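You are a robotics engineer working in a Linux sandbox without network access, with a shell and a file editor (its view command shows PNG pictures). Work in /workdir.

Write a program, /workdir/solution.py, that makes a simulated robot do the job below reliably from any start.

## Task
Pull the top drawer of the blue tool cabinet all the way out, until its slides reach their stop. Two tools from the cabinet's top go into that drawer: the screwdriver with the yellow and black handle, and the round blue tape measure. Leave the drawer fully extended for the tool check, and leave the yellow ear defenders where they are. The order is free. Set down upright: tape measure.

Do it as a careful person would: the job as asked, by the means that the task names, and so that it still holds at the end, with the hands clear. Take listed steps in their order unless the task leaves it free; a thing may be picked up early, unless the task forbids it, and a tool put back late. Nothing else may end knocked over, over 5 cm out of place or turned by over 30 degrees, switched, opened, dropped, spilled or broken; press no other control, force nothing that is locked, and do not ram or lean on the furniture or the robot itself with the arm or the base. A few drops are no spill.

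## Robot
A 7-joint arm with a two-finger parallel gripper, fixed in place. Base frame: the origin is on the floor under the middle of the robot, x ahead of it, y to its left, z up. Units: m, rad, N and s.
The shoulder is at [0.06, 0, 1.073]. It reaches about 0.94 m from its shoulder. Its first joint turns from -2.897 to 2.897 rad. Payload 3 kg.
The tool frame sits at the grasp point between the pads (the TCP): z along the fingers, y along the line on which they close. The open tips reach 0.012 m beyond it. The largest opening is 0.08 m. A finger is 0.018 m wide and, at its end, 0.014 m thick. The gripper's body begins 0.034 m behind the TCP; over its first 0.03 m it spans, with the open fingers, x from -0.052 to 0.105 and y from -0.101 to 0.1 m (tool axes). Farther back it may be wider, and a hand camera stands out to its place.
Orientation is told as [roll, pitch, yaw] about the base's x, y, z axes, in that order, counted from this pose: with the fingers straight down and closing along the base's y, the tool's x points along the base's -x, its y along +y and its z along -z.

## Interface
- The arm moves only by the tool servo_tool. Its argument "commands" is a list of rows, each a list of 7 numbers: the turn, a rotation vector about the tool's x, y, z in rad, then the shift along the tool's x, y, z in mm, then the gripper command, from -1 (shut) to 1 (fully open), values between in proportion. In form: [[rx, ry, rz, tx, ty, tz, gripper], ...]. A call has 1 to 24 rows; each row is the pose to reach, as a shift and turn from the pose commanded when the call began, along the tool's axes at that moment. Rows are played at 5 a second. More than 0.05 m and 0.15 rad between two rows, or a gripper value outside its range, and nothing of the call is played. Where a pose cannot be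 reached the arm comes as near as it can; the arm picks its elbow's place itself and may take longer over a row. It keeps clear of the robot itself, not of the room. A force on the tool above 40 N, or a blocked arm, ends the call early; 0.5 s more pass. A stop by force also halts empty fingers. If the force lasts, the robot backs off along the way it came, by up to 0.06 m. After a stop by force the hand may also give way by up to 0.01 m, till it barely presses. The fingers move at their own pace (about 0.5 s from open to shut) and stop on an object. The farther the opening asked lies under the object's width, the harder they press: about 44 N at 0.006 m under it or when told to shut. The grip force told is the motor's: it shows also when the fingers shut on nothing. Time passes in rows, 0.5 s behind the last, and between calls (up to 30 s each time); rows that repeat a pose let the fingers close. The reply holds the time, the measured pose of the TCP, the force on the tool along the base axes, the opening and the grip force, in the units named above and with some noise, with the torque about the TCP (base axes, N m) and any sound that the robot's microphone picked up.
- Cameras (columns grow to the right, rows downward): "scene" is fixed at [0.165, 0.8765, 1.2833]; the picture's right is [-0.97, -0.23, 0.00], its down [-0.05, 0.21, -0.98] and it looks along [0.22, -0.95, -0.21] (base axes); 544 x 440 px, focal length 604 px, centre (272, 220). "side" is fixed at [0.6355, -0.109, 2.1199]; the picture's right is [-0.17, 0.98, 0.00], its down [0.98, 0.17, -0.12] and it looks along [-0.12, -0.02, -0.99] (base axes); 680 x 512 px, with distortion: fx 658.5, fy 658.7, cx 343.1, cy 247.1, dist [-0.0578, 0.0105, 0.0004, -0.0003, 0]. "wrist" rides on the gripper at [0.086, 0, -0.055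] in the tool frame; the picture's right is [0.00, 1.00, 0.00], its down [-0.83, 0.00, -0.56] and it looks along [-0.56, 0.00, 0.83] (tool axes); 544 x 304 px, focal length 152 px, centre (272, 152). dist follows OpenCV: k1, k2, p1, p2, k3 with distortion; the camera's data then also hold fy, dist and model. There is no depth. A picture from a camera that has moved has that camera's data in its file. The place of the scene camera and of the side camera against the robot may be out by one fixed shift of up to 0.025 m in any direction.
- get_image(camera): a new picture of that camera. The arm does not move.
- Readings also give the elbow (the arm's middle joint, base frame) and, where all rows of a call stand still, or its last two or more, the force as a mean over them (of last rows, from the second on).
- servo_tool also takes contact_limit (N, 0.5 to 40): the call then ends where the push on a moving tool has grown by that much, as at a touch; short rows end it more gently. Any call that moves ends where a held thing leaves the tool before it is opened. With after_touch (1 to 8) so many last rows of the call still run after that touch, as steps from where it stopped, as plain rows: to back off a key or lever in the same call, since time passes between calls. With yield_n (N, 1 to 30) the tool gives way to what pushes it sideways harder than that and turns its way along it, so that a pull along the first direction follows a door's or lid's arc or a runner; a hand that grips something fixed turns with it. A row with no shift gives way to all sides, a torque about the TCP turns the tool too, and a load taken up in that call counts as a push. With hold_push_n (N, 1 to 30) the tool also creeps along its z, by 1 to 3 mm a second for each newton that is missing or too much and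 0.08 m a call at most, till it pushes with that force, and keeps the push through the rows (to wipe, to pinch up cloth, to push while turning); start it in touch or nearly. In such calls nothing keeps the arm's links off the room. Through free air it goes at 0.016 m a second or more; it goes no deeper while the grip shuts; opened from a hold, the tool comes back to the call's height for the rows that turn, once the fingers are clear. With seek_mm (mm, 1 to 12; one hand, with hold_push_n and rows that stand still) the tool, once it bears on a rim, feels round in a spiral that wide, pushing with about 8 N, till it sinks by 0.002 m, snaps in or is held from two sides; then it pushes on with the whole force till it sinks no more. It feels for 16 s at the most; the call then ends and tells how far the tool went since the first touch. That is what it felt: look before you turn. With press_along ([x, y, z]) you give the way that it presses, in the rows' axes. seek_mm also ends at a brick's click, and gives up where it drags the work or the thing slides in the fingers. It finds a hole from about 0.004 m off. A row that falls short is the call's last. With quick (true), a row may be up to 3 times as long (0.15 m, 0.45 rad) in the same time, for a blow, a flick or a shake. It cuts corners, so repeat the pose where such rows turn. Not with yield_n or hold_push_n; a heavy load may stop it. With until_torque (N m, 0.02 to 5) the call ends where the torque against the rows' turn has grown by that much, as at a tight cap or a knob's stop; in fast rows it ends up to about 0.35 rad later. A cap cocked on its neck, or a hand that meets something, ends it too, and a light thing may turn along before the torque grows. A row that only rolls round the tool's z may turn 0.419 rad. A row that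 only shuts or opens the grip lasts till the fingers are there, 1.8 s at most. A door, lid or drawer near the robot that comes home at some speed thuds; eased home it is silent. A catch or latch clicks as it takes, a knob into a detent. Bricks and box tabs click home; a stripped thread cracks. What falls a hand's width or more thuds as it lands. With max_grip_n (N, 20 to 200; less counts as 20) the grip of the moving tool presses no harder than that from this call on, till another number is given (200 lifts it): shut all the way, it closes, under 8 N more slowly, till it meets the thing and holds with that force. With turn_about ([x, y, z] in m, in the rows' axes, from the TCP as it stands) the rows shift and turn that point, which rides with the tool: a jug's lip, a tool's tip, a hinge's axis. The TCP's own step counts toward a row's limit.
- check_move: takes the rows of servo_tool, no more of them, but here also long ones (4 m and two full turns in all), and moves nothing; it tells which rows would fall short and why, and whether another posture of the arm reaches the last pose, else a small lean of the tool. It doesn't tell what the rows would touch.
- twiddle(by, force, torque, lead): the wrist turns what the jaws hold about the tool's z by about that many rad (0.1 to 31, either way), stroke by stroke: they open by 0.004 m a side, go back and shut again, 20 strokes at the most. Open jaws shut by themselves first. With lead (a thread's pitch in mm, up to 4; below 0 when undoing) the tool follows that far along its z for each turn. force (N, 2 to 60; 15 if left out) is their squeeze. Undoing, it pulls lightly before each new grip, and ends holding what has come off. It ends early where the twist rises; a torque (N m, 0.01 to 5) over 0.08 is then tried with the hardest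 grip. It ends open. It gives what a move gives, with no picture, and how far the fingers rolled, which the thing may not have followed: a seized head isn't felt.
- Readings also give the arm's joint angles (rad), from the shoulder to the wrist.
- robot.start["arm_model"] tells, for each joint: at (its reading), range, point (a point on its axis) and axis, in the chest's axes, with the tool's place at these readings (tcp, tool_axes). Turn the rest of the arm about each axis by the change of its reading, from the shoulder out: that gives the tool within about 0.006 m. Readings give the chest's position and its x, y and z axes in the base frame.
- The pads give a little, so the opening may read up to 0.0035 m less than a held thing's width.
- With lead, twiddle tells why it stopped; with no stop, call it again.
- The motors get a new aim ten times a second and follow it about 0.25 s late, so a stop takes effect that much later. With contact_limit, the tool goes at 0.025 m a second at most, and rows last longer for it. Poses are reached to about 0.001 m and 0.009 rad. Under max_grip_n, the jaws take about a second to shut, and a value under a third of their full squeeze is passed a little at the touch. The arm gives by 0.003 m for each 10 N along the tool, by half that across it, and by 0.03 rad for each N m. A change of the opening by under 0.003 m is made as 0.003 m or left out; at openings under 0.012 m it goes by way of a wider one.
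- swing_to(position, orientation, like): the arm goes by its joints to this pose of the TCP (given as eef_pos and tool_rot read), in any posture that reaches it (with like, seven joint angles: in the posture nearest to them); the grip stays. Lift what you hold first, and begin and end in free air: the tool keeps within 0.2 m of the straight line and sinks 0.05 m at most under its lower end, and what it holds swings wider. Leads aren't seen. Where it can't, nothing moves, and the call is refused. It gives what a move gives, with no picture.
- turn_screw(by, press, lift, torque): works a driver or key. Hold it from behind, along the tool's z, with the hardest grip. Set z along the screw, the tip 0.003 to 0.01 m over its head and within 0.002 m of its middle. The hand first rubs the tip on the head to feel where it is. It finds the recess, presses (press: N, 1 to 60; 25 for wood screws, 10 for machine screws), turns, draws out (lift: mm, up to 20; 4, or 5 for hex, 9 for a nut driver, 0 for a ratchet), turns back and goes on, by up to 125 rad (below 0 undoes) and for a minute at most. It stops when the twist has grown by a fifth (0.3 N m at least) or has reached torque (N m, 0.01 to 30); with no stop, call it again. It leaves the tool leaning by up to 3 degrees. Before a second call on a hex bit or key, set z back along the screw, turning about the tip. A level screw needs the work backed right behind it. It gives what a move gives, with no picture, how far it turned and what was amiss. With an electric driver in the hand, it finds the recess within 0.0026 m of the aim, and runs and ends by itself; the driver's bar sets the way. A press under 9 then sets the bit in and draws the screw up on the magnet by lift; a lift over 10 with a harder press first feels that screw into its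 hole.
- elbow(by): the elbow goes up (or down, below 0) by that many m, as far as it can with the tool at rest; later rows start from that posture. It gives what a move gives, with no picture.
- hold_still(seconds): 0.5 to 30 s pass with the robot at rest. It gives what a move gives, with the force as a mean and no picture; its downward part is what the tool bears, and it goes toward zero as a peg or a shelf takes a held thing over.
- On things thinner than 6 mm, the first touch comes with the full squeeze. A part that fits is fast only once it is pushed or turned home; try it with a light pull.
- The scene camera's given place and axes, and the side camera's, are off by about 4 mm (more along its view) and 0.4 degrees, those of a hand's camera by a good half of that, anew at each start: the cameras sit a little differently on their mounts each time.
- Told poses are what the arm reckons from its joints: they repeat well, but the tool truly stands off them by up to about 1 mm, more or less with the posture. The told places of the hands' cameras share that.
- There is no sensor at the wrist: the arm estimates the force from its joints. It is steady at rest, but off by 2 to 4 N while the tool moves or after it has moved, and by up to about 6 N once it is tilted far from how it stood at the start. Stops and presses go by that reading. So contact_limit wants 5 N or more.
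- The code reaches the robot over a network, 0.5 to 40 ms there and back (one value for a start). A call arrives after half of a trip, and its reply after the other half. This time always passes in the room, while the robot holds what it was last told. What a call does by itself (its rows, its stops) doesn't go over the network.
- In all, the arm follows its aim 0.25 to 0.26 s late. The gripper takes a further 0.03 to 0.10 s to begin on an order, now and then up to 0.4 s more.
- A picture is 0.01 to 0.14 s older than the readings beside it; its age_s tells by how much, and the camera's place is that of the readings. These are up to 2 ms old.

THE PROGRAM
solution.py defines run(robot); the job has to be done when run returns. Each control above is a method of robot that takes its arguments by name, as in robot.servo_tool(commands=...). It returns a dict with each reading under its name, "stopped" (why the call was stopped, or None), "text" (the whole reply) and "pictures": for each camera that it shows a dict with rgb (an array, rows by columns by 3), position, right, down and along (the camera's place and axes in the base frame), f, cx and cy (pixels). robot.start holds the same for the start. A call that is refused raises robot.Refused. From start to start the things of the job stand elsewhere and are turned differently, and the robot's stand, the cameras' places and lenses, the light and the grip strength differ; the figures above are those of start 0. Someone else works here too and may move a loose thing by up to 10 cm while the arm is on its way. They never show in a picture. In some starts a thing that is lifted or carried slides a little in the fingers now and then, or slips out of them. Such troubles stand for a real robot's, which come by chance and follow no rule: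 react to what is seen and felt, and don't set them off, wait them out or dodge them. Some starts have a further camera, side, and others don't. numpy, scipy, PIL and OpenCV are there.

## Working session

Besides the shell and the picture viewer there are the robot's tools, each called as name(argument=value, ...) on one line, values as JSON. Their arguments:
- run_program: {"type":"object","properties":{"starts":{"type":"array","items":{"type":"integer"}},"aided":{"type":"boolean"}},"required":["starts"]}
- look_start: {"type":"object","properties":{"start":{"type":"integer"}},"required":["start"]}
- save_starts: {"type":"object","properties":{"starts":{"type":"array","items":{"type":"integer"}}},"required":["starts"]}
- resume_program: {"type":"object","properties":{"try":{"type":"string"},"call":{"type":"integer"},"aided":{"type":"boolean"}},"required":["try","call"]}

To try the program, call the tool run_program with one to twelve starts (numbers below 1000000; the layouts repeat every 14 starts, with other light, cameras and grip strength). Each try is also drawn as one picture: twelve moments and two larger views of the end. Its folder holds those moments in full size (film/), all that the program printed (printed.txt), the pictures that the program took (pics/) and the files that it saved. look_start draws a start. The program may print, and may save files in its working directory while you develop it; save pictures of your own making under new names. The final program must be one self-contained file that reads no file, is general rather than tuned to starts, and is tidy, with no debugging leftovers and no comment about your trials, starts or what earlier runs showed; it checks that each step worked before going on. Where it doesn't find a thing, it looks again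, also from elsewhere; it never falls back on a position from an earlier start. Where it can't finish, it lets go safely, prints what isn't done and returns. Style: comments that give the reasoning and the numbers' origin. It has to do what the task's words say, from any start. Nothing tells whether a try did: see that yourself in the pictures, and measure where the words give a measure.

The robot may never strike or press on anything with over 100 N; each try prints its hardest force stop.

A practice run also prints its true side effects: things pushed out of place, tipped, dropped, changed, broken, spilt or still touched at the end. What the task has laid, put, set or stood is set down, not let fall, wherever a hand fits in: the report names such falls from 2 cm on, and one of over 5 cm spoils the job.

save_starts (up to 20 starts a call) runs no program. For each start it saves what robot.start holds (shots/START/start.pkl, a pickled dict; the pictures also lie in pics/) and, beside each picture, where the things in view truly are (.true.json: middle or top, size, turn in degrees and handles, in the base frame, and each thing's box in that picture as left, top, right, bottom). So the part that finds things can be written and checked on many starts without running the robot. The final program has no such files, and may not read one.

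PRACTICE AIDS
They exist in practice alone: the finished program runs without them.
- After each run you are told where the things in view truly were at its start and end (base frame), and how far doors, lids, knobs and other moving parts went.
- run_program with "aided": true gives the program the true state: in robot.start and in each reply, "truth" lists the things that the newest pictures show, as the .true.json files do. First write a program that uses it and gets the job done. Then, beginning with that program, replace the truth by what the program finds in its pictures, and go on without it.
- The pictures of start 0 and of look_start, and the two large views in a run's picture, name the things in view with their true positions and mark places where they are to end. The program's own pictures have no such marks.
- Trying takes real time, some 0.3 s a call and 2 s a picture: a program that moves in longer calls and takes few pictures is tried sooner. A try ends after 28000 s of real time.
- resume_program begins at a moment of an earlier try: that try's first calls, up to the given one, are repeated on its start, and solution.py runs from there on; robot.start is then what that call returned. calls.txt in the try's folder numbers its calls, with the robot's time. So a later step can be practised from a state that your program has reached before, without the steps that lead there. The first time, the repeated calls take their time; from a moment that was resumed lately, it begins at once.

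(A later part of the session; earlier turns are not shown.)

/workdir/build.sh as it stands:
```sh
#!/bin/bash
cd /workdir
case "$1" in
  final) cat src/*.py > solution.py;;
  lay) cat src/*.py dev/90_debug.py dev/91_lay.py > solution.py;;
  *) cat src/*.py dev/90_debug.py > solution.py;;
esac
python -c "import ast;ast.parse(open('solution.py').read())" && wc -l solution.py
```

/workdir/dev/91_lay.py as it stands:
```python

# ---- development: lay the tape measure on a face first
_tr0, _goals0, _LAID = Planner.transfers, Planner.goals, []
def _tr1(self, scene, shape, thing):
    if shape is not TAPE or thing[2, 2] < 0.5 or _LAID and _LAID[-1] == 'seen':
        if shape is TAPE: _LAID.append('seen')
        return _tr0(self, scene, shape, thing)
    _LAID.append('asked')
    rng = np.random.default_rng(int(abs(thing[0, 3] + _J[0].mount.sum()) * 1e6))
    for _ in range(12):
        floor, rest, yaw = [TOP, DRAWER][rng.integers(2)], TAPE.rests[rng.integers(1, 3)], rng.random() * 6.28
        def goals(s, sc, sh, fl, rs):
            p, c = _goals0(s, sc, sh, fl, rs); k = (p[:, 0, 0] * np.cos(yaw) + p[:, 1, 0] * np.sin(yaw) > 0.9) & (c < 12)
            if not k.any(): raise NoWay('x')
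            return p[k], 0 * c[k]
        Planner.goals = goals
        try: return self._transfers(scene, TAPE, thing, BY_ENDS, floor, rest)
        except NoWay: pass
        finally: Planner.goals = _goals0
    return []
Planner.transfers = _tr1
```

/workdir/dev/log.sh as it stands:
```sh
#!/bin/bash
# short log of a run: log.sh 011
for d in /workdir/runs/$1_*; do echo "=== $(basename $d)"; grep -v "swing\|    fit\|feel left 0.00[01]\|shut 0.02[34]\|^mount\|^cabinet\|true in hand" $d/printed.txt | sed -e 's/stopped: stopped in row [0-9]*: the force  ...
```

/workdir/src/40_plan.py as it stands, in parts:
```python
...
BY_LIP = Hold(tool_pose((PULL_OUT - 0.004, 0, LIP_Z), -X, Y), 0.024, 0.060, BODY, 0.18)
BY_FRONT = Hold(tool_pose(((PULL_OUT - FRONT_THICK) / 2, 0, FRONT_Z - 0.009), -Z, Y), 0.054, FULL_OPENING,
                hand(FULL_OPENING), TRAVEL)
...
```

```bash
cd /workdir && dev/log.sh 020 200 | grep -v "search"
```

```text
=== 020_start114
#12 survey ext 0.0005 [ 0.63  -0.134] {ED: ([0.901, -0.205, 1.001], -25), SD: ([0.674, -0.52, 0.975], 63), TM: ([0.677, -0.181, 0.993], -30)} contents 13112 cpu 9
  #19 drawn to 0.1769 [ 0.443  0.414  0.141  2.388 -1.784  1.56   1.222] 0.0238
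#29 survey ext 0.1745 [ 0.63  -0.134] {ED: ([0.901, -0.205, 1.001], -25), SD: ([0.674, -0.52, 0.975], 63), TM: ([0.677, -0.181, 0.993], -30)} contents 13112 cpu 11
  #35 shut 0.0499
  #36 drawn to 0.3122 [ 0.478 -0.007 -0.082  2.513  0.     0.632 -0.389] 0.0499
  #37 touch | at [0.4434, 0.2223, 0.923] F [3.8, -3.3, 1.6] open 0.0499
  #37 feel left 0.0207 {'limit': 12, 'expected': 0.021} [ 0.534 -0.061 -0.01   2.58   0.002  0.618 -0.26 ]
  #37 drawn to 0.3743 [ 0.534 -0.061 -0.01   2.58   0.002  0.618 -0.26 ] 0.0499
#53 survey ext 0.3745 [ 0.63  -0.134] {ED: ([0.901, -0.205, 1.001], -25), SD: ([0.674, -0.52, 0.975], 63), TM: ([0.677, -0.181, 0.993], -28)} contents 1802 cpu 24
  #59 approach tape measure [ 0.677 -0.181  0.993] corr [0.327 0.34  0.   ] 1.3 dir [-0.131 -0.    -0.991] at [1.305 0.    9.914] lift 0.04 w 0.032 cost 7.0 tilt 8/8 from [-0.0659, -0.0, 0.9935, -2.82
  #62 shut 0.0322
  #66 touch | at [0.5364, 0.1735, 0.8957] F [2.0, -0.7, 1.4] open 0.0319
  #66 feel left 0.0253 {'expected': 0.028} [-0.162  0.218  0.487  2.307  0.     0.731  0.846]
#82 survey ext 0.3745 [ 0.63  -0.134] {ED: ([0.902, -0.204, 1.001], -24), SD: ([0.674, -0.52, 0.975], 63), TM: ([0.535, 0.173, 0.885], -31)} contents 1857 cpu 43
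  #88 approach screwdriver [ 0.675 -0.518  0.975] corr [0.531 1.162 0.   ] -2.2 dir [ 0.    -0.12  -0.993] at [6.    0.599 4.964] lift 0.04 w 0.032 cost 5.8 tilt 7/0 from [-0.3036, 0.2411, 0.9755, -1.
  #91 shut 0.0316
  #96 touch | at [0.6353, 0.0285, 0.8736] F [0.4, 0.4, 1.8] open 0.0316
  #96 feel left 0.0261 {'expected': 0.028} [-0.288  0.393  0.337  2.124 -0.209  0.654  0.712]
#112 survey ext 0.3745 [ 0.63  -0.134] {ED: ([0.902, -0.204, 1.001], -24), SD: ([0.639, 0.022, 0.867], 149), TM: ([0.535, 0.173, 0.885], -31)} contents 1933 cpu 58
Done: the drawer is out at its stop, with the screwdriver and the upright tape measure in it.
=== 020_start117
  #10 refused the robot refused a call (it found no way there; nothing moved)
#13 survey ext 0.0005 [0.542 0.299] {ED: ([0.93, 0.401, 1.001], 19), SD: ([0.726, 0.025, 0.975], 28), TM: ([0.607, 0.226, 0.993], -70)} contents 13112 cpu 9
  #20 drawn to 0.1782 [ 1.21   0.389  0.195  2.435 -1.768  1.588 -1.902] 0.0241
#30 survey ext 0.1765 [0.542 0.299] {ED: ([0.93, 0.401, 1.001], 19), SD: ([0.726, 0.025, 0.975], 28), TM: ([0.607, 0.226, 0.993], -70)} contents 13112 cpu 11
  #36 shut 0.0541
  #37 drawn to 0.3117 [-0.14   0.583  1.398  2.321 -0.785  0.883  0.218] 0.0541
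  #38 touch | at [0.1572, 0.4771, 0.9212] F [4.7, 2.6, 0.8] open 0.0541
  #38 feel left 0.0194 {'limit': 12, 'expected': 0.021} [-0.086  0.545  1.45   2.379 -0.757  0.853  0.33 ]
  #38 drawn to 0.3756 [-0.086  0.545  1.45   2.379 -0.757  0.853  0.33 ] 0.0541
  #46 refused the robot refused a call (it found no way there; nothing moved)
#55 survey ext 0.3735 [0.542 0.299] {ED: ([0.931, 0.401, 1.001], 18), SD: ([0.726, 0.025, 0.975], 28), TM: ([0.607, 0.226, 0.993], -71)} contents 1825 cpu 24
  #61 approach tape measure [0.606 0.228 0.993] corr [-0.947  2.184  0.   ] -0.4 dir [-0.131  0.    -0.991] at [1.305 0.    9.914] lift 0.04 w 0.032 cost 6.9 tilt 8/8 from [-0.0634, 0.0707, 0.9935, 1.
  #64 shut 0.032
  #68 touch | at [0.4811, 0.3282, 0.8954] F [0.2, -0.7, -0.9] open 0.032
  #68 feel left 0.0250 {'expected': 0.028} [ 0.086  0.243  0.569  2.339 -0.417  0.527  0.988]
#84 survey ext 0.3735 [0.542 0.299] {ED: ([0.929, 0.401, 1.001], 19), SD: ([0.726, 0.025, 0.975], 28), TM: ([0.485, 0.328, 0.885], -176)} contents 1764 cpu 42
  #90 approach screwdriver [0.725 0.026 0.975] corr [-1.186  1.125  0.   ] -1.3 dir [ 0.  0. -1.] at [6. 0. 2.] lift 0.04 w 0.032 cost 5.5 tilt 0/0 from [-0.1819, 0.2733, 0.9755, -2.6824] goal [0.195,
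  #93 shut 0.0326
  #97 stopped: stopped in row 4: the held thing left the tool; the commanded pose is now the measured one | at [0.3514, 0.4205, 0.967] F [0.5, 0.6, 0.8] open 0.0
  #97 SOUND ion: [-0.0001, 0.0, 1.073]
chest axes: [[1.0, 0.0, 0.0001], [0.0, 1.0, 0.0], [-0.0001, 0.0, 1.0]]
heard: thud
stopped in row 4: the held thing left the tool; the commanded pose is now the measured one
Setback: the arm did not get where it was sent (stopped in row 4: the held thing left the tool; the commanded pose is now the measured one); looking again.
#113 survey ext 0.3735 [0.542 0.299] {ED: ([0.93, 0.401, 1.001], 18), SD: ([0.342, 0.417, 0.867], 29), TM: ([0.485, 0.328, 0.885], -176)} contents 1933 cpu 56
  #119 approach screwdriver [0.343 0.42  0.867] corr [0.625 3.125 0.   ] 0.0 dir [ 0.  0. -1.] at [ 6. -0.  2.] lift 0.04 w 0.032 cost 1.7 tilt 0/0 from [0.1985, -0.1218, 0.8675, -2.6431] goal [0.195,
  #121 touch | at [0.348, 0.4229, 0.8755] F [2.3, -0.4, 1.7] open 0.051
  #122 touch | at [0.3481, 0.4228, 0.8758] F [2.2, 0.0, 3.4] open 0.051
  #122 feel left 0.0063 {} [ 0.464  0.25   0.492  2.354 -0.215  0.578  0.623]
Setback: the fingers met something beside the screwdriver; looking again.
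#138 survey ext 0.3725 [0.542 0.299] {ED: ([0.93, 0.402, 1.001], 19), SD: ([0.288, 0.345, 0.867], 24), TM: ([0.485, 0.328, 0.885], -176)} contents 1704 cpu 72
  #144 approach screwdriver [0.287 0.347 0.867] corr [-0.364  2.302  0.   ] 0.9 dir [-0.259 -0.    -0.966] at [8.071 0.    7.727] lift 0.04 w 0.032 cost 3.1 tilt 15/15 from [0.2544, -0.049, 0.8675, -2
  #147 shut 0.0326
  #150 touch | at [0.3234, 0.3766, 0.8752] F [1.1, -0.1, 0.9] open 0.0326
  #150 feel left 0.0250 {'expected': 0.028} [0.464 0.209 0.463 2.358 0.017 0.84  0.389]
#166 survey ext 0.3735 [0.542 0.299] {ED: ([0.93, 0.402, 1.001], 20), SD: ([0.317, 0.369, 0.867], 30), TM: ([0.485, 0.327, 0.885], -176)} contents 1625 cpu 86
Done: the drawer is out at its stop, with the screwdriver and the upright tape measure in it.
=== 020_start124
#18 survey ext 0.0005 [ 0.35 -0.49] {ED: ([0.45, -0.868, 1.001], -69), SD: ([0.155, -0.715, 0.975], 64), TM: ([0.196, -0.837, 0.993], 5)} contents 13112 cpu 14
  #25 drawn to 0.1779 [-0.298  0.372  0.106  2.45  -1.763  1.552  1.248] 0.024
#35 survey ext 0.1755 [ 0.35 -0.49] {ED: ([0.45, -0.868, 1.001], -69), SD: ([0.155, -0.715, 0.975], 64), TM: ([0.196, -0.837, 0.993], 5)} contents 13112 cpu 17
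  #41 shut 0.054
  #42 drawn to 0.3121 [-1.752  0.576  1.412  2.339 -0.785  0.867  0.201] 0.0539
  #43 touch | at [0.5303, -0.108, 0.9215] F [-3.0, -2.5, 0.5] open 0.0539
  #43 feel left 0.0211 {'limit': 12, 'expected': 0.021} [-1.707  0.539  1.47   2.398 -0.761  0.841  0.311]
  #43 drawn to 0.3739 [-1.707  0.539  1.47   2.398 -0.761  0.841  0.311] 0.0539
#65 survey ext 0.3750 [ 0.35 -0.49] {ED: ([0.45, -0.869, 1.001], -71), SD: ([0.155, -0.715, 0.975], 64), TM: ([0.195, -0.837, 0.993], 4)} contents 2072 cpu 34
  #71 approach tape measure [ 0.195 -0.837  0.993] corr [0.696 0.045 0.   ] -1.8 dir [ 0.131 -0.236 -0.963] at [-1.305  2.357  9.63 ] lift 0.04 w 0.032 cost 12.8 tilt 16/8 from [-0.3469, 0.154, 0.9935
  #74 shut 0.0319
  #79 touch | at [0.5896, -0.2947, 0.8938] F [-0.9, 1.1, -2.3] open 0.0319
  #79 feel left 0.0234 {'expected': 0.028} [-1.192  0.476  0.691  2.084 -0.522  0.611  0.363]
#95 survey ext 0.3750 [ 0.35 -0.49] {ED: ([0.45, -0.87, 1.001], -70), SD: ([0.155, -0.716, 0.975], 64), TM: ([0.59, -0.297, 0.885], -32)} contents 1845 cpu 55
  #101 approach screwdriver [ 0.156 -0.715  0.975] corr [0.98 1.23 0.  ] -0.4 dir [ 0.  0. -1.] at [6. 0. 2.] lift 0.04 w 0.032 cost 3.7 tilt 0/0 from [-0.225, 0.1943, 0.9755, -0.4523] goal [0.105, -0
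  #104 shut 0.0329
  #109 touch | at [0.4394, -0.3794, 0.8694] F [-1.4, 0.7, 0.7] open 0.0329
  #109 feel left 0.0249 {'expected': 0.028} [-1.286  0.33   0.487  2.262 -0.269  0.604  0.71 ]
#125 survey ext 0.3745 [ 0.35 -0.49] {ED: ([0.45, -0.869, 1.001], -70), SD: ([0.44, -0.387, 0.867], 105), TM: ([0.59, -0.295, 0.885], -29)} contents 1784 cpu 70
Done: the drawer is out at its stop, with the screwdriver and the upright tape measure in it.
=== 020_start125
#12 survey ext 0.0025 [0.493 0.349] {ED: ([0.878, 0.451, 1.001], 20), SD: ([0.811, 0.164, 0.975], 173), TM: ([0.591, 0.345, 0.993], 42)} contents 13112 cpu 9
  #19 drawn to 0.1781 [ 1.283  0.367  0.241  2.478 -1.656  1.635 -1.881] 0.024
#29 survey ext 0.1765 [0.493 0.349] {ED: ([0.878, 0.451, 1.001], 20), SD: ([0.811, 0.164, 0.975], 173), TM: ([0.591, 0.345, 0.993], 42)} contents 13112 cpu 11
  #35 shut 0.05
  #36 drawn to 0.3110 [ 0.764  0.049  0.571  2.45  -0.044  0.649 -0.202] 0.05
  #37 touch | at [0.1381, 0.4683, 0.9223] F [0.1, -0.8, -0.1] open 0.05
  #38 touch | at [0.1381, 0.4683, 0.9223] F [0.3, -0.3, -0.2] open 0.05
  #38 feel left 0.0504 {'limit': 12, 'expected': 0.021} [ 0.798  0.03   0.607  2.473 -0.028  0.644 -0.145]
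  #38 drawn to 0.3446 [ 0.798  0.03   0.607  2.473 -0.028  0.644 -0.145] 0.05
Setback: the drawer sticks before its stop; looking again.
#47 survey ext 0.3435 [0.493 0.349] {ED: ([0.878, 0.451, 1.001], 20), SD: ([0.811, 0.164, 0.975], 173), TM: ([0.591, 0.345, 0.993], 42)} contents 13112 cpu 13
  #53 shut 0.054
  #53 drawn to 0.3435 [ 0.606  0.038  0.791  2.471 -0.047  0.644 -0.136] 0.054
  #54 touch | at [0.1402, 0.4682, 0.9215] F [1.6, -0.4, 0.7] open 0.054
  #55 touch | at [0.14, 0.4682, 0.9215] F [0.9, -0.3, 0.5] open 0.0537
  #55 feel left 0.0509 {'limit': 27, 'expected': 0.021} [ 0.609  0.035  0.791  2.477 -0.054  0.634 -0.129]
  #55 drawn to 0.3441 [ 0.609  0.035  0.791  2.477 -0.054  0.634 -0.129] 0.0537
#71 survey ext 0.3435 [0.493 0.348] {ED: ([0.879, 0.45, 1.001], 20), SD: ([0.811, 0.164, 0.975], 173), TM: ([0.592, 0.345, 0.993], 41)} contents 2502 cpu 28
  #77 approach tape measure [0.59  0.345 0.993] corr [-1.902 -0.594  0.   ] -1.8 dir [ 0.131 -0.    -0.991] at [-1.305 -0.     9.914] lift 0.04 w 0.032 cost 5.9 tilt 8/8 from [-0.0974, 0.003, 0.9935, 
  #80 shut 0.032
  #84 touch | at [0.4304, 0.5733, 0.8961] F [-0.5, -2.0, -2.9] open 0.032
  #84 feel left 0.0257 {'expected': 0.028} [ 0.813  0.588  0.229  1.73  -0.326  0.789  1.22 ]
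#100 survey ext 0.3425 [0.493 0.348] {ED: ([0.88, 0.451, 1.001], 20), SD: ([0.811, 0.164, 0.975], 173), TM: ([0.434, 0.573, 0.885], -1)} contents 2698 cpu 46
  #106 approach screwdriver [0.807 0.163 0.975] corr [-3.75 -1.25  0.  ] 0.0 dir [-0.131  0.    -0.991] at [6.261 0.    1.983] lift 0.04 w 0.032 cost 3.9 tilt 8/8 from [-0.313, 0.1883, 0.9755, -0.1235
  #109 shut 0.0328
  #114 touch | at [0.3675, 0.4635, 0.8696] F [-1.1, -1.7, 1.7] open 0.0328
  #114 feel left 0.0251 {'expected': 0.028} [ 1.     0.305 -0.012  2.286 -0.124  0.433  0.572]
#130 survey ext 0.3435 [0.493 0.347] {ED: ([0.879, 0.451, 1.001], 20), SD: ([0.377, 0.467, 0.867], -149), TM: ([0.434, 0.574, 0.885], -2)} contents 2613 cpu 62
Not done: something bars the drawer's way 0.031 m before its slides' stop.
```

View /workdir/runs/020_start125/film.png

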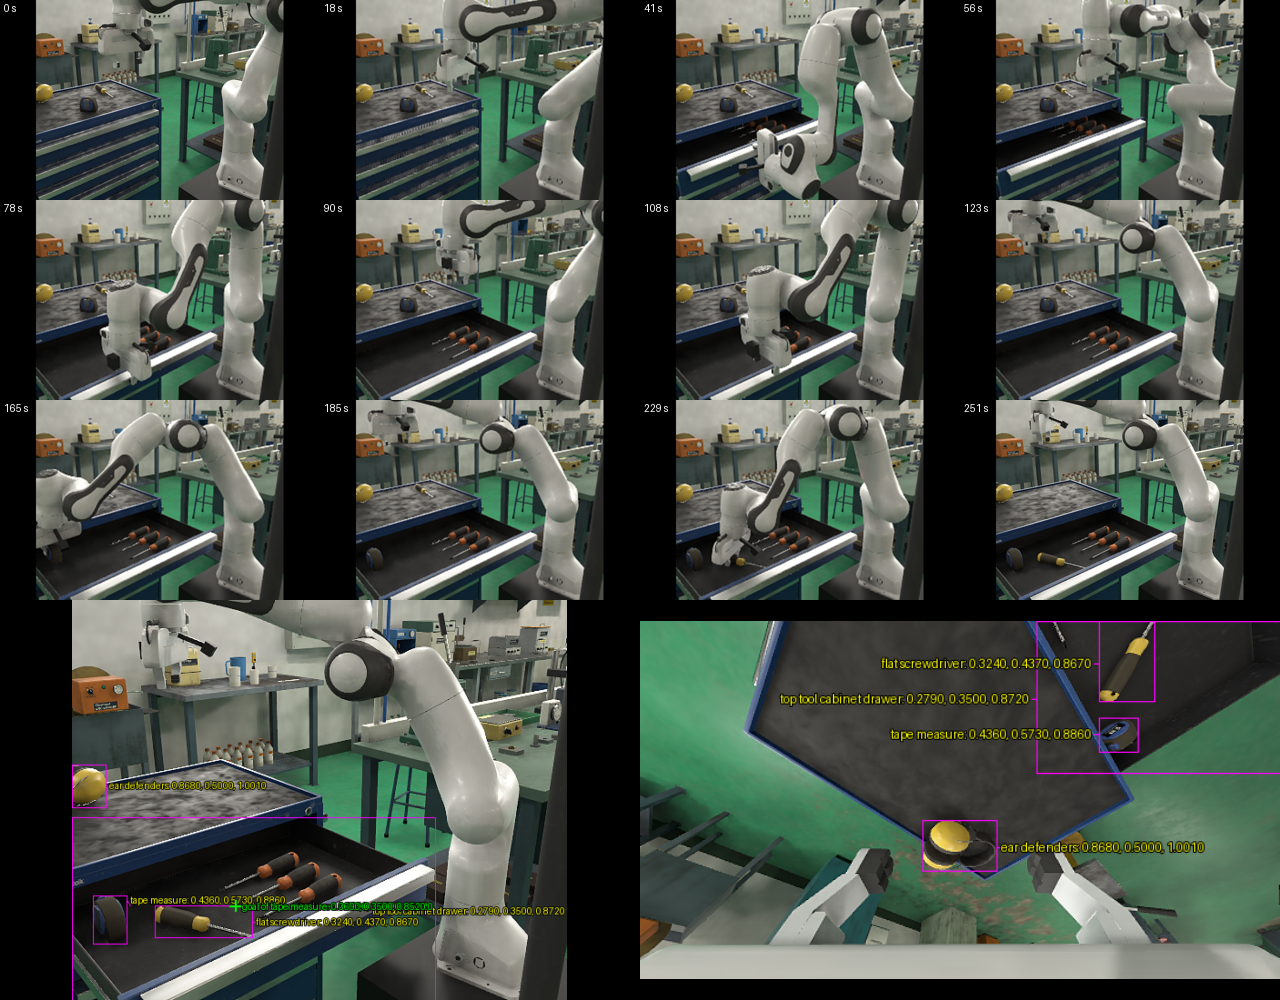

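```bash
cd /workdir && sed -i 's/-Z, Y), 0.054, FULL_OPENING,/-Z, Y), 0.052, FULL_OPENING,/' src/40_plan.py && ./build.sh
```

```text
1366 solution.py
```

run_program(starts=[126,127,128,129,130,131,132,133,134,135,136,137])

```text
start 126: the program ran to its end; ended at 267 s after 140 calls; force stops 0; side effects: none; picture: runs/021_start126/film.png
truly, at the start (base frame, m): top tool cabinet drawer middle [0.722, -0.227, 0.872], slid to 0.0 (shut 0.0, open 0.375); flat screwdriver middle [0.785, -0.404, 0.975], turned -29.0 degrees; tape measure middle [0.645, -0.444, 0.993], turned 46.0 degrees
truly, at the end (base frame, m): top tool cabinet drawer middle [0.457, 0.038, 0.872], slid to 0.375 (shut 0.0, open 0.375); flat screwdriver middle [0.643, 0.113, 0.867], turned -43.0 degrees; top tool cabinet drawer inside top [0.52, -0.025, 0.852], turned -135.0 degrees; tape measure middle [0.622, -0.038, 0.886], turned 135.0 degrees; ear defenders middle [0.946, -0.239, 1.001], turned -25.0 degrees; cross screwdriver middle [0.492, -0.139, 0.867], turned 45.0 degrees
truly, parts that move: top tool cabinet drawer slides from 0 (shut) to 375 (open) mm: 0 at the start, 0 to 375 on the way, 375 at the end; second tool cabinet drawer slides from 0 (shut) to 375 (open) mm: 0 at the start, 0 to 0 on the way, 0 at the end; third tool cabinet drawer slides from 0 (shut) to 375 (open) mm: 0 at the start, 0 to 0 on the way, 0 at the end; fourth tool cabinet drawer slides from 0 (shut) to 375 (open) mm: 0 at the start, 0 to 0 on the way, 0 at the end
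4 w 0.032 cost 5.2 tilt 15/15 from [-0.2421, 0.0975, 0.9755, -2.8787] goal [0.15, -0.1797, 0.8675, 1.0502]
  #91 feel left 0.0008 {} [-0.71   0.689  0.267  1.393 -0.225  0.827 -3.007]
  #92 shut 0.0331
  #94 stopped: stopped in row 10: the held thing left the tool; the commanded pose is now the measured one | at [0.7184, -0.2739, 1.0201] F [-1.9, 0.7, 0.9] open 0.0
Setback: the arm did not get where it was sent (stopped in row 10: the held thing left the tool; the commanded pose is now the measured one); looking again.
  #99 swing [-0.684 -0.599  0.625  2.337  0.347  1.326  0.548] off 0.04
  #102 swing [-0.532 -0.553  0.34   2.384  0.187  1.286 -0.686] off 0.04
  #105 swing [-0.48   0.227  0.264  1.306 -0.061  1.616  0.562] off 0.02
  #108 swing [-0.681  0.218  0.209  1.316 -0.042  1.613 -0.478] off 0.03
    search ['ear  0.53', 'scre -0.05', 'scre 0.76', 'tape 0.45', 'tape -0.03 LYING']
#110 survey ext 0.3750 [ 0.632 -0.134] {'ear defenders': ([0.921, -0.285, 1.001], -25), 'screwdriver': ([0.735, -0.297, 0.975], -51), 'tape measure': ([0.626, -0.037, 0.885], 144)} contents 1998 cpu 57
  #111 swing [-0.408  0.52   0.016  1.208 -0.072  1.299  0.508] off 0.02
    fit screwdriver 0.75
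  #116 approach screwdriver [ 0.736 -0.299  0.975] corr [ 0.937 -1.562  0.   ] 0.0 dir [ 0.131  0.    -0.991] at [ 5.347 -0.     4.957] lift 0.04 w 0.032 cost 5.0 tilt 8/8 from [-0.1898, 0.0427, 0.9755, 3.0428] goal [0.225, -0.1799, 0.8675, -3.1388]
  #118 feel left 0.0012 {} [-0.403  0.63  -0.005  1.419 -0.079  0.977  0.525]
  #119 shut 0.0328
  #124 stopped: stopped in row 7: the force on the tool changed by as much as was asked; the commanded pose now lies on the ro | at [0.6047, 0.1487, 0.8732] F [-1.6, 0.5, 0.5] open 0.0328
  #124 feel left 0.0257 {'expected': 0.028} [ 0.101  0.337  0.175  2.206 -0.325  0.564  1.323]
  #129 swing [ 0.056 -0.475  0.017  2.353  0.005  1.258  0.857] off 0.02
  #132 swing [ 0.293 -0.552 -0.347  2.382 -0.187  1.288 -0.351] off 0.03
  #135 swing [ 0.145  0.246 -0.492  1.304  0.117  1.623  0.457] off 0.05
  #138 swing [-0.089  0.237 -0.499  1.318  0.11   1.614 -0.571] off 0.04
    search ['ear  0.55', 'scre 0.82', 'scre 0.05', 'tape 0.47', 'tape -0.03 LYING']
#140 survey ext 0.3750 [ 0.632 -0.134] {'ear defenders': ([0.921, -0.285, 1.001], -25), 'screwdriver': ([0.6, 0.155, 0.867], -45), 'tape measure': ([0.626, -0.037, 0.885], 144)} contents 2102 cpu 72
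Done: the drawer is out at its stop, with the screwdriver and the upright tape measure in it.

start 127: the program ran to its end; ended at 286 s after 146 calls; force stops 0; side effects: none; picture: runs/021_start127/film.png
truly, at the start (base frame, m): top tool cabinet drawer middle [0.671, 0.4, 0.872], slid to 0.0 (shut 0.0, open 0.375); flat screwdriver middle [0.73, 0.146, 0.975], turned 46.0 degrees; tape measure middle [0.803, 0.297, 0.993], turned 4.0 degrees
truly, at the end (base frame, m): top tool cabinet drawer middle [0.296, 0.4, 0.872], slid to 0.375 (shut 0.0, open 0.375); flat screwdriver middle [0.347, 0.535, 0.859], turned 165.0 degrees; top tool cabinet drawer inside top [0.386, 0.4, 0.852], turned -90.0 degrees; tape measure middle [0.268, 0.459, 0.886], turned 0.0 degrees; ear defenders middle [0.714, 0.55, 1.001], turned 20.0 degrees
truly, parts that move: top tool cabinet drawer slides from 0 (shut) to 375 (open) mm: 0 at the start, 0 to 375 on the way, 375 at the end; second tool cabinet drawer slides from 0 (shut) to 375 (open) mm: 0 at the start, 0 to 0 on the way, 0 at the end; third tool cabinet drawer slides from 0 (shut) to 375 (open) mm: 0 at the start, 0 to 0 on the way, 0 at the end; fourth tool cabinet drawer slides from 0 (shut) to 375 (open) mm: 0 at the start, 0 to 0 on the way, 0 at the end

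  #102 stopped: stopped in row 18: the held thing left the tool; the commanded pose is now the measured one | at [0.3836, 0.5486, 1.0169] F [-2.4, 0.6, -0.3] open 0.0
  #102 SOUND -0.0002, -0.0001, 1.0728]
chest axes: [[1.0, 0.0, 0.0001], [0.0, 1.0, 0.0], [-0.0001, 0.0, 1.0]]
heard: thud
stopped in row 18: the held thing left the tool; the commanded pose is now the measured one
Setback: the arm did not get where it was sent (stopped in row 18: the held thing left the tool; the commanded pose is now the measured one); looking again.
  #107 swing [ 0.192 -0.461  0.67   2.238  0.291  1.283  0.337] off 0.02
  #110 swing [ 0.342 -0.353  0.401  2.217  0.141  1.255 -0.895] off 0.00
  #113 swing [ 0.435  0.382  0.323  1.091 -0.122  1.686  0.721] off 0.04
  #116 swing [ 0.113  0.494  0.363  0.929 -0.175  1.742 -0.775] off 0.03
    search ['ear  0.54', 'scre 0.77', 'scre -0.08', 'tape 0.51', 'tape -0.12 LYING']
#118 survey ext 0.3745 [0.539 0.399] {'ear defenders': ([0.726, 0.501, 1.001], 23), 'screwdriver': ([0.395, 0.479, 0.867], 160), 'tape measure': ([0.268, 0.457, 0.885], 1)} contents 1930 cpu 60
  #119 swing [ 0.737  0.045  0.298  1.861 -0.152  1.215 -1.709] off 0.06
    fit screwdriver 0.78
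  #124 approach screwdriver [0.394 0.481 0.867] corr [-0.903  2.592  0.   ] -0.9 dir [-0.131  0.    -0.991] at [ 6.261 -0.     1.983] lift 0.04 w 0.032 cost 1.9 tilt 8/8 from [0.1445, -0.0825, 0.8675, -0.3697] goal [0.135, -0.12, 0.8675, -0.2663]
  #126 feel left 0.0010 {} [ 0.798  0.401  0.194  2.103 -0.342  0.642 -1.525]
  #127 shut 0.0327
  #130 stopped: stopped in row 9: the force on the tool changed by as much as was asked; the commanded pose now lies on the ro | at [0.398, 0.5213, 0.8696] F [-2.1, -0.4, 0.9] open 0.0327
  #130 feel left 0.0251 {'expected': 0.028} [ 0.796  0.489  0.227  1.965 -0.361  0.689 -1.606]
  #135 swing [ 0.515 -0.38   0.401  2.241  0.154  1.255  0.447] off 0.01
  #138 swing [ 0.616 -0.325  0.161  2.215  0.054  1.251 -0.82 ] off 0.02
  #141 swing [ 0.663  0.368 -0.002  1.094 -0.002  1.681  0.667] off 0.01
  #144 swing [ 0.302  0.476  0.051  0.927 -0.026  1.737 -0.836] off 0.05
    search ['ear  0.55', 'scre 0.74', 'scre -0.07', 'tape 0.49', 'tape -0.13 LYING']
#146 survey ext 0.3745 [0.539 0.4  ] {'ear defenders': ([0.726, 0.501, 1.001], 23), 'screwdriver': ([0.404, 0.517, 0.867], 167), 'tape measure': ([0.269, 0.457, 0.885], 0)} contents 1949 cpu 75
Done: the drawer is out at its stop, with the screwdriver and the upright tape measure in it.

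start 128: the program ran to its end; ended at 220 s after 113 calls; force stops 1, the hardest at 40 N; side effects: none; picture: runs/021_start128/film.png
truly, at the start (base frame, m): top tool cabinet drawer middle [0.722, -0.227, 0.872], slid to 0.0 (shut 0.0, open 0.375); flat screwdriver middle [0.704, -0.467, 0.975], turned 61.0 degrees; tape measure middle [0.678, -0.179, 0.993], turned -28.0 degrees
truly, at the end (base frame, m): top tool cabinet drawer middle [0.457, 0.038, 0.872], slid to 0.375 (shut 0.0, open 0.375); flat screwdriver middle [0.621, 0.129, 0.867], turned 120.0 degrees; top tool cabinet drawer inside top [0.52, -0.025, 0.852], turned -135.0 degrees; tape measure middle [0.483, 0.122, 0.886], turned -46.0 degrees; ear defenders middle [0.929, -0.16, 1.001], turned -25.0 degrees; cross screwdriver middle [0.492, -0.139, 0.867], turned 45.0 degrees
truly, parts that move: top tool cabinet drawer slides from 0 (shut) to 375 (open) mm: 0 at the start, 0 to 375 on the way, 375 at the end; second tool cabinet drawer slides from 0 (shut) to 375 (open) mm: 0 at the start, 0 to 0 on the way, 0 at the end; third tool cabinet drawer slides from 0 (shut) to 375 (open) mm: 0 at the start, 0 to 0 on the way, 0 at the end; fourth tool cabinet drawer slides from 0 (shut) to 375 (open) mm: 0 at the start, 0 to 0 on the way, 0 at the end
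94 -0.276  0.   ] 1.8 dir [-0.131  0.    -0.991] at [1.305 0.    9.914] lift 0.04 w 0.032 cost 6.5 tilt 8/8 from [-0.0651, 0.0008, 0.9935, -2.8103] goal [0.2851, -0.075, 0.8855, -3.1405]
  #62 feel left 0.0013 {} [-0.279  0.429 -0.014  1.628  0.028  1.215  0.157]
  #63 shut 0.0322
  #67 stopped: stopped in row 8: the force on the tool changed by as much as was asked; the commanded pose now lies on the ro | at [0.484, 0.1202, 0.8955] F [1.4, -0.1, -1.1] open 0.0322
  #67 feel left 0.0251 {'expected': 0.028} [0.01  0.028 0.241 2.546 0.183 0.642 0.887]
  #72 swing [-0.119 -0.482  0.164  2.351  0.082  1.267  0.787] off 0.01
  #75 swing [ 0.073 -0.531 -0.166  2.391 -0.084  1.272 -0.436] off 0.00
  #78 swing [-0.077  0.22  -0.216  1.314  0.045  1.613  0.497] off 0.02
  #81 swing [-0.291  0.218 -0.253  1.318  0.058  1.614 -0.534] off 0.02
    search ['ear  0.64', 'scre -0.13', 'scre 0.68', 'tape 0.49', 'tape 0.00']
#83 survey ext 0.3750 [ 0.631 -0.134] {'ear defenders': ([0.903, -0.204, 1.001], -24), 'screwdriver': ([0.675, -0.52, 0.975], 63), 'tape measure': ([0.483, 0.12, 0.885], -45)} contents 1871 cpu 41
  #84 swing [-0.628  0.668 -0.054  0.958 -0.07   1.375 -1.752] off 0.05
    fit screwdriver 0.74
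  #89 approach screwdriver [ 0.676 -0.519  0.975] corr [1.198 1.153 0.   ] -2.2 dir [-0.131 -0.119 -0.984] at [7.044 0.95  7.875] lift 0.04 w 0.032 cost 5.5 tilt 10/8 from [-0.304, 0.2403, 0.9755, -1.295] goal [0.1349, -0.1653, 0.8675, -0.2615]
  #91 feel left 0.0005 {} [-0.639  0.881 -0.056  0.99  -0.07   1.136 -1.7  ]
  #92 shut 0.0317
  #97 stopped: stopped in row 7: the force on the tool changed by as much as was asked; the commanded pose now lies on the ro | at [0.6485, 0.0842, 0.8754] F [-1.6, -1.0, -1.3] open 0.0317
  #97 feel left 0.0250 {'expected': 0.028} [-0.131  0.419  0.297  2.073 -0.398  0.66  -1.642]
  #102 swing [-0.384 -0.52   0.386  2.351  0.199  1.281  0.686] off 0.01
  #105 swing [-0.333 -0.531  0.175  2.389  0.094  1.276 -0.6  ] off 0.01
  #108 swing [-0.309  0.22   0.058  1.311 -0.012  1.616  0.532] off 0.06
  #111 swing [-0.51   0.208  0.007  1.325  0.     1.607 -0.504] off 0.01
    search ['ear  0.62', 'scre 0.82', 'scre 0.03', 'tape 0.49', 'tape 0.00']
#113 survey ext 0.3745 [ 0.631 -0.134] {'ear defenders': ([0.903, -0.204, 1.001], -23), 'screwdriver': ([0.65, 0.075, 0.867], 121), 'tape measure': ([0.483, 0.12, 0.885], -45)} contents 1856 cpu 56
Done: the drawer is out at its stop, with the screwdriver and the upright tape measure in it.

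start 129: the program ran to its end; ended at 267 s after 139 calls; force stops 0; side effects: none; picture: runs/021_start129/film.png
truly, at the start (base frame, m): top tool cabinet drawer middle [0.722, 0.268, 0.872], slid to 0.0 (shut 0.0, open 0.375); flat screwdriver middle [0.822, 0.023, 0.975], turned -133.0 degrees; tape measure middle [0.624, 0.17, 0.993], turned -129.0 degrees
truly, at the end (base frame, m): top tool cabinet drawer middle [0.457, 0.533, 0.872], slid to 0.375 (shut 0.0, open 0.375); flat screwdriver middle [0.593, 0.527, 0.867], turned -76.0 degrees; top tool cabinet drawer inside top [0.52, 0.47, 0.852], turned -135.0 degrees; tape measure middle [0.396, 0.552, 0.886], turned -45.0 degrees; ear defenders middle [1.0, 0.203, 1.001], turned -25.0 degrees
truly, parts that move: top tool cabinet drawer slides from 0 (shut) to 375 (open) mm: 0 at the start, 0 to 375 on the way, 375 at the end; second tool cabinet drawer slides from 0 (shut) to 375 (open) mm: 0 at the start, 0 to 0 on the way, 0 at the end; third tool cabinet drawer slides from 0 (shut) to 375 (open) mm: 0 at the start, 0 to 0 on the way, 0 at the end; fourth tool cabinet drawer slides from 0 (shut) to 375 (open) mm: 0 at the start, 0 to 0 on the way, 0 at the end
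 0.   ] -2.7 dir [-0.131  0.    -0.991] at [1.305 0.    9.914] lift 0.04 w 0.032 cost 8.5 tilt 8/8 from [-0.1342, 0.1452, 0.9935, 1.6424] goal [0.3001, 0.0301, 0.8855, -3.1403]
  #87 feel left 0.0002 {} [ 0.049  0.134  0.222  2.115  0.065  0.787 -0.635]
  #88 shut 0.032
  #93 stopped: stopped in row 7: the force on the tool changed by as much as was asked; the commanded pose now lies on the ro | at [0.3981, 0.5503, 0.8955] F [1.1, -0.9, -3.6] open 0.032
  #93 feel left 0.0251 {'expected': 0.028} [ 0.515  0.56   0.525  1.859 -0.206  0.773 -1.248]
  #98 swing [ 0.466  0.105  0.405  1.751 -0.042  1.293  0.489] off 0.07
  #101 swing [ 0.382  0.099  0.396  1.758 -0.042  1.292 -0.393] off 0.08
  #104 swing [ 0.3    0.215  0.183  1.319 -0.035  1.611  0.878] off 0.05
  #107 swing [ 0.003  0.145  0.106  1.414 -0.012  1.585 -0.679] off 0.11
    search ['ear  0.44', 'scre -0.15', 'scre 0.80', 'tape 0.46', 'tape -0.07']
#109 survey ext 0.3745 [0.63 0.36] {'ear defenders': ([0.972, 0.157, 1.001], -24), 'screwdriver': ([0.864, 0.065, 0.975], -136), 'tape measure': ([0.397, 0.549, 0.885], -43)} contents 1819 cpu 61
  #110 swing [ 0.03   0.677  0.007  0.944  0.084  1.428 -0.744] off 0.01
    fit screwdriver 0.71
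  #115 approach screwdriver [0.863 0.065 0.975] corr [-0.284 -0.969  0.   ] 1.3 dir [-0.131  0.    -0.991] at [20.653  0.     4.957] lift 0.04 w 0.032 cost 4.5 tilt 8/8 from [-0.374, 0.0439, 0.9755, 1.5801] goal [0.195, -0.1199, 0.8675, 2.6195]
  #117 feel left 0.0008 {} [ 0.033  0.852  0.017  1.037  0.077  1.155 -0.777]
  #118 shut 0.0315
  #123 stopped: stopped in row 8: the force on the tool changed by as much as was asked; the commanded pose now lies on the ro | at [0.5827, 0.5635, 0.8726] F [-0.1, -2.6, 2.0] open 0.0305
  #123 feel left 0.0251 {'expected': 0.028} [ 0.609  0.915  0.284  1.237 -0.136  0.948 -0.979]
  #128 swing [ 0.646  0.098  0.22   1.752 -0.026  1.293  0.478] off 0.01
  #131 swing [ 0.557  0.094  0.211  1.758 -0.019  1.292 -0.408] off 0.00
  #134 swing [0.447 0.211 0.01  1.319 0.    1.611 0.853] off 0.01
  #137 swing [ 0.15   0.143 -0.058  1.412  0.009  1.587 -0.695] off 0.06
    search ['ear  0.41', 'scre 0.83', 'scre 0.02', 'tape 0.47', 'tape -0.12 LYING']
#139 survey ext 0.3745 [0.63 0.36] {'ear defenders': ([0.972, 0.157, 1.001], -26), 'screwdriver': ([0.579, 0.586, 0.867], -78), 'tape measure': ([0.397, 0.549, 0.885], -44)} contents 1809 cpu 76
Done: the drawer is out at its stop, with the screwdriver and the upright tape measure in it.

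start 130: the program ran to its end; ended at 223 s after 113 calls; force stops 0; side effects: none; picture: runs/021_start130/film.png
truly, at the start (base frame, m): top tool cabinet drawer middle [0.621, 0.4, 0.872], slid to 0.0 (shut 0.0, open 0.375); flat screwdriver middle [0.581, 0.249, 0.975], turned 119.0 degrees; tape measure middle [0.809, 0.195, 0.993], turned 147.0 degrees
truly, at the end (base frame, m): top tool cabinet drawer middle [0.246, 0.4, 0.872], slid to 0.375 (shut 0.0, open 0.375); flat screwdriver middle [0.267, 0.52, 0.867], turned -135.0 degrees; top tool cabinet drawer inside top [0.336, 0.4, 0.852], turned -90.0 degrees; tape measure middle [0.43, 0.608, 0.886], turned 180.0 degrees; ear defenders middle [0.788, 0.55, 1.001], turned 20.0 degrees
truly, parts that move: top tool cabinet drawer slides from 0 (shut) to 375 (open) mm: 0 at the start, 0 to 375 on the way, 375 at the end; second tool cabinet drawer slides from 0 (shut) to 375 (open) mm: 0 at the start, 0 to 0 on the way, 0 at the end; third tool cabinet drawer slides from 0 (shut) to 375 (open) mm: 0 at the start, 0 to 0 on the way, 0 at the end; fourth tool cabinet drawer slides from 0 (shut) to 375 (open) mm: 0 at the start, 0 to 0 on the way, 0 at the end
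.994] corr [-2.479  0.035  0.   ] -1.8 dir [-0.131  0.    -0.991] at [ 1.305 -0.     9.914] lift 0.04 w 0.032 cost 7.0 tilt 8/8 from [-0.3183, 0.2047, 0.9935, -0.5696] goal [0.06, -0.2095, 0.8855, -0.005]
  #61 feel left 0.0007 {} [ 0.473  0.778 -0.311  1.141  0.138  1.159  0.773]
  #62 shut 0.0319
  #67 stopped: stopped in row 7: the force on the tool changed by as much as was asked; the commanded pose now lies on the ro | at [0.4272, 0.6078, 0.8951] F [0.9, -0.1, 0.5] open 0.0319
  #67 feel left 0.0247 {'expected': 0.028} [ 1.105  0.658 -0.07   1.597 -0.098  0.822  1.117]
  #72 swing [ 1.253 -0.436 -0.159  2.316 -0.07   1.257  0.738] off 0.02
  #75 swing [ 1.353 -0.469 -0.405  2.309 -0.185  1.276 -0.525] off 0.02
  #78 swing [ 1.107  0.223 -0.471  1.33   0.105  1.614  0.651] off 0.07
  #81 swing [ 0.777  0.281 -0.522  1.264  0.138  1.637 -0.897] off 0.04
    search ['ear  0.47', 'scre -0.24', 'scre 0.80', 'tape 0.42', 'tape 0.01']
#83 survey ext 0.3735 [0.489 0.398] {'ear defenders': ([0.801, 0.499, 1.001], 19), 'screwdriver': ([0.61, 0.195, 0.975], 119), 'tape measure': ([0.431, 0.61, 0.886], -178)} contents 1866 cpu 45
  #84 swing [ 0.693  0.073 -0.353  1.822  0.026  1.251  1.391] off 0.14
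    fit screwdriver 0.72
  #89 approach screwdriver [0.609 0.197 0.975] corr [-1.48  1.92  0.  ] -0.9 dir [ 0.  0. -1.] at [6. 0. 2.] lift 0.04 w 0.032 cost 4.6 tilt 0/0 from [-0.1181, 0.2027, 0.9755, -1.0823] goal [0.18, -0.1648, 0.8675, 0.7796]
  #91 feel left 0.0003 {} [ 0.665  0.218 -0.321  2.053  0.089  0.885  1.372]
  #92 shut 0.033
  #97 stopped: stopped in row 7: the force on the tool changed by as much as was asked; the commanded pose now lies on the ro | at [0.3042, 0.5581, 0.8694] F [-0.4, -2.8, 4.7] open 0.033
  #97 feel left 0.0249 {'expected': 0.028} [ 1.054  0.461  0.108  1.991 -0.068  0.695  0.414]
  #102 swing [ 1.026 -0.433  0.038  2.318  0.016  1.253  0.66 ] off 0.04
  #105 swing [ 1.129 -0.442 -0.216  2.316 -0.094  1.257 -0.609] off 0.05
  #108 swing [ 0.911  0.206 -0.236  1.333  0.051  1.607  0.684] off 0.00
  #111 swing [ 0.564  0.257 -0.253  1.265  0.066  1.628 -0.857] off 0.01
    search ['ear  0.48', 'scre 0.69', 'scre 0.03', 'tape 0.42', 'tape 0.01 LYING']
#113 survey ext 0.3735 [0.489 0.398] {'ear defenders': ([0.801, 0.499, 1.001], 19), 'screwdriver': ([0.309, 0.562, 0.867], -134), 'tape measure': ([0.43, 0.61, 0.886], -178)} contents 1841 cpu 60
Done: the drawer is out at its stop, with the screwdriver and the upright tape measure in it.

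start 131: the program ran to its end; ended at 285 s after 145 calls; force stops 0; side effects: none; picture: runs/021_start131/film.png
truly, at the start (base frame, m): top tool cabinet drawer middle [0.671, 0.3, 0.872], slid to 0.0 (shut 0.0, open 0.375); flat screwdriver middle [0.777, 0.054, 0.975], turned 27.0 degrees; tape measure middle [0.605, 0.228, 0.993], turned -72.0 degrees
truly, at the end (base frame, m): top tool cabinet drawer middle [0.296, 0.3, 0.872], slid to 0.375 (shut 0.0, open 0.375); flat screwdriver middle [0.347, 0.45, 0.867], turned -180.0 degrees; top tool cabinet drawer inside top [0.386, 0.3, 0.852], turned -90.0 degrees; tape measure middle [0.256, 0.361, 0.886], turned 0.0 degrees; cross screwdriver middle [0.446, 0.2, 0.867], turned 90.0 degrees
truly, parts that move: top tool cabinet drawer slides from 0 (shut) to 375 (open) mm: 0 at the start, 0 to 375 on the way, 375 at the end; second tool cabinet drawer slides from 0 (shut) to 375 (open) mm: 0 at the start, 0 to 0 on the way, 0 at the end; third tool cabinet drawer slides from 0 (shut) to 375 (open) mm: 0 at the start, 0 to 0 on the way, 0 at the end; fourth tool cabinet drawer slides from 0 (shut) to 375 (open) mm: 0 at the start, 0 to 0 on the way, 0 at the end
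-0.0598, 0.8855, -3.1377]
  #92 feel left 0.0015 {} [-0.841  0.719  1.388  1.958 -0.651  1.093 -1.058]
  #93 shut 0.032
  #97 stopped: stopped in row 7: the force on the tool changed by as much as was asked; the commanded pose now lies on the ro | at [0.2573, 0.3613, 0.8957] F [-0.5, -1.3, -1.5] open 0.032
  #97 feel left 0.0253 {'expected': 0.028} [-0.637  0.698  1.576  2.58  -0.827  0.859 -1.522]
  #102 swing [-0.426 -0.646  0.937  2.204  0.517  1.384  0.297] off 0.04
  #105 refused the robot refused a call (it found no way there; nothing moved)
  #106 swing [-0.122 -0.649  0.6    2.375  0.358  1.34  -1.279] off 0.06
  #109 swing [ 0.047  0.161  0.538  1.417 -0.082  1.587  0.579] off 0.03
  #112 swing [-0.143  0.15   0.468  1.424 -0.068  1.581 -0.468] off 0.03
    search ['ear  0.42', 'scre -0.19', 'scre 0.74', 'tape 0.47', 'tape -0.15 LYING']
#114 survey ext 0.3745 [0.541 0.301] {'ear defenders': ([0.928, 0.397, 1.001], 17), 'screwdriver': ([0.722, 0.026, 0.975], 27), 'tape measure': ([0.257, 0.36, 0.885], -1)} contents 1767 cpu 61
  #115 swing [-0.152  0.365  0.243  1.428 -0.089  1.361 -0.382] off 0.00
    fit screwdriver 0.70
  #120 approach screwdriver [0.724 0.027 0.975] corr [2.563 0.812 0.   ] -1.3 dir [ 0.  0. -1.] at [ 6. -0.  5.] lift 0.04 w 0.032 cost 4.6 tilt 0/0 from [-0.1846, 0.2726, 0.9755, -2.6828] goal [0.135, -0.1502, 0.8675, 0.0036]
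  #122 feel left 0.0003 {} [-0.145  0.464  0.22   1.674 -0.112  1.014 -0.347]
  #123 shut 0.0328
  #128 stopped: stopped in row 7: the force on the tool changed by as much as was asked; the commanded pose now lies on the ro | at [0.4002, 0.4513, 0.8722] F [-1.0, -3.0, 1.3] open 0.0328
  #128 feel left 0.0247 {'expected': 0.028} [ 0.293  0.431  0.63   2.152 -0.412  0.674 -1.937]
  #133 swing [ 0.058 -0.7    0.656  2.379  0.41   1.37   0.504] off 0.02
  #136 refused the robot refused a call (it found no way there; nothing moved)
  #137 swing [ 0.209 -0.557  0.344  2.388  0.187  1.286 -1.122] off 0.04
  #140 swing [ 0.267  0.147  0.288  1.415 -0.038  1.587  0.555] off 0.07
  #143 swing [ 0.079  0.138  0.216  1.426 -0.026  1.583 -0.496] off 0.01
    search ['ear  0.44', 'scre 0.81', 'scre 0.13', 'tape 0.52', 'tape -0.14 LYING']
#145 survey ext 0.3745 [0.541 0.301] {'ear defenders': ([0.929, 0.398, 1.001], 17), 'screwdriver': ([0.409, 0.449, 0.867], -179), 'tape measure': ([0.257, 0.36, 0.885], 0)} contents 1527 cpu 76
Done: the drawer is out at its stop, with the screwdriver and the upright tape measure in it.

start 132: the program ran to its end; ended at 257 s after 140 calls; force stops 0; side effects: none; picture: runs/021_start132/film.png
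truly, at the start (base frame, m): top tool cabinet drawer middle [0.521, 0.5, 0.872], slid to 0.0 (shut 0.0, open 0.375); flat screwdriver middle [0.641, 0.431, 0.975], turned 24.0 degrees; tape measure middle [0.502, 0.575, 0.993], turned -142.0 degrees
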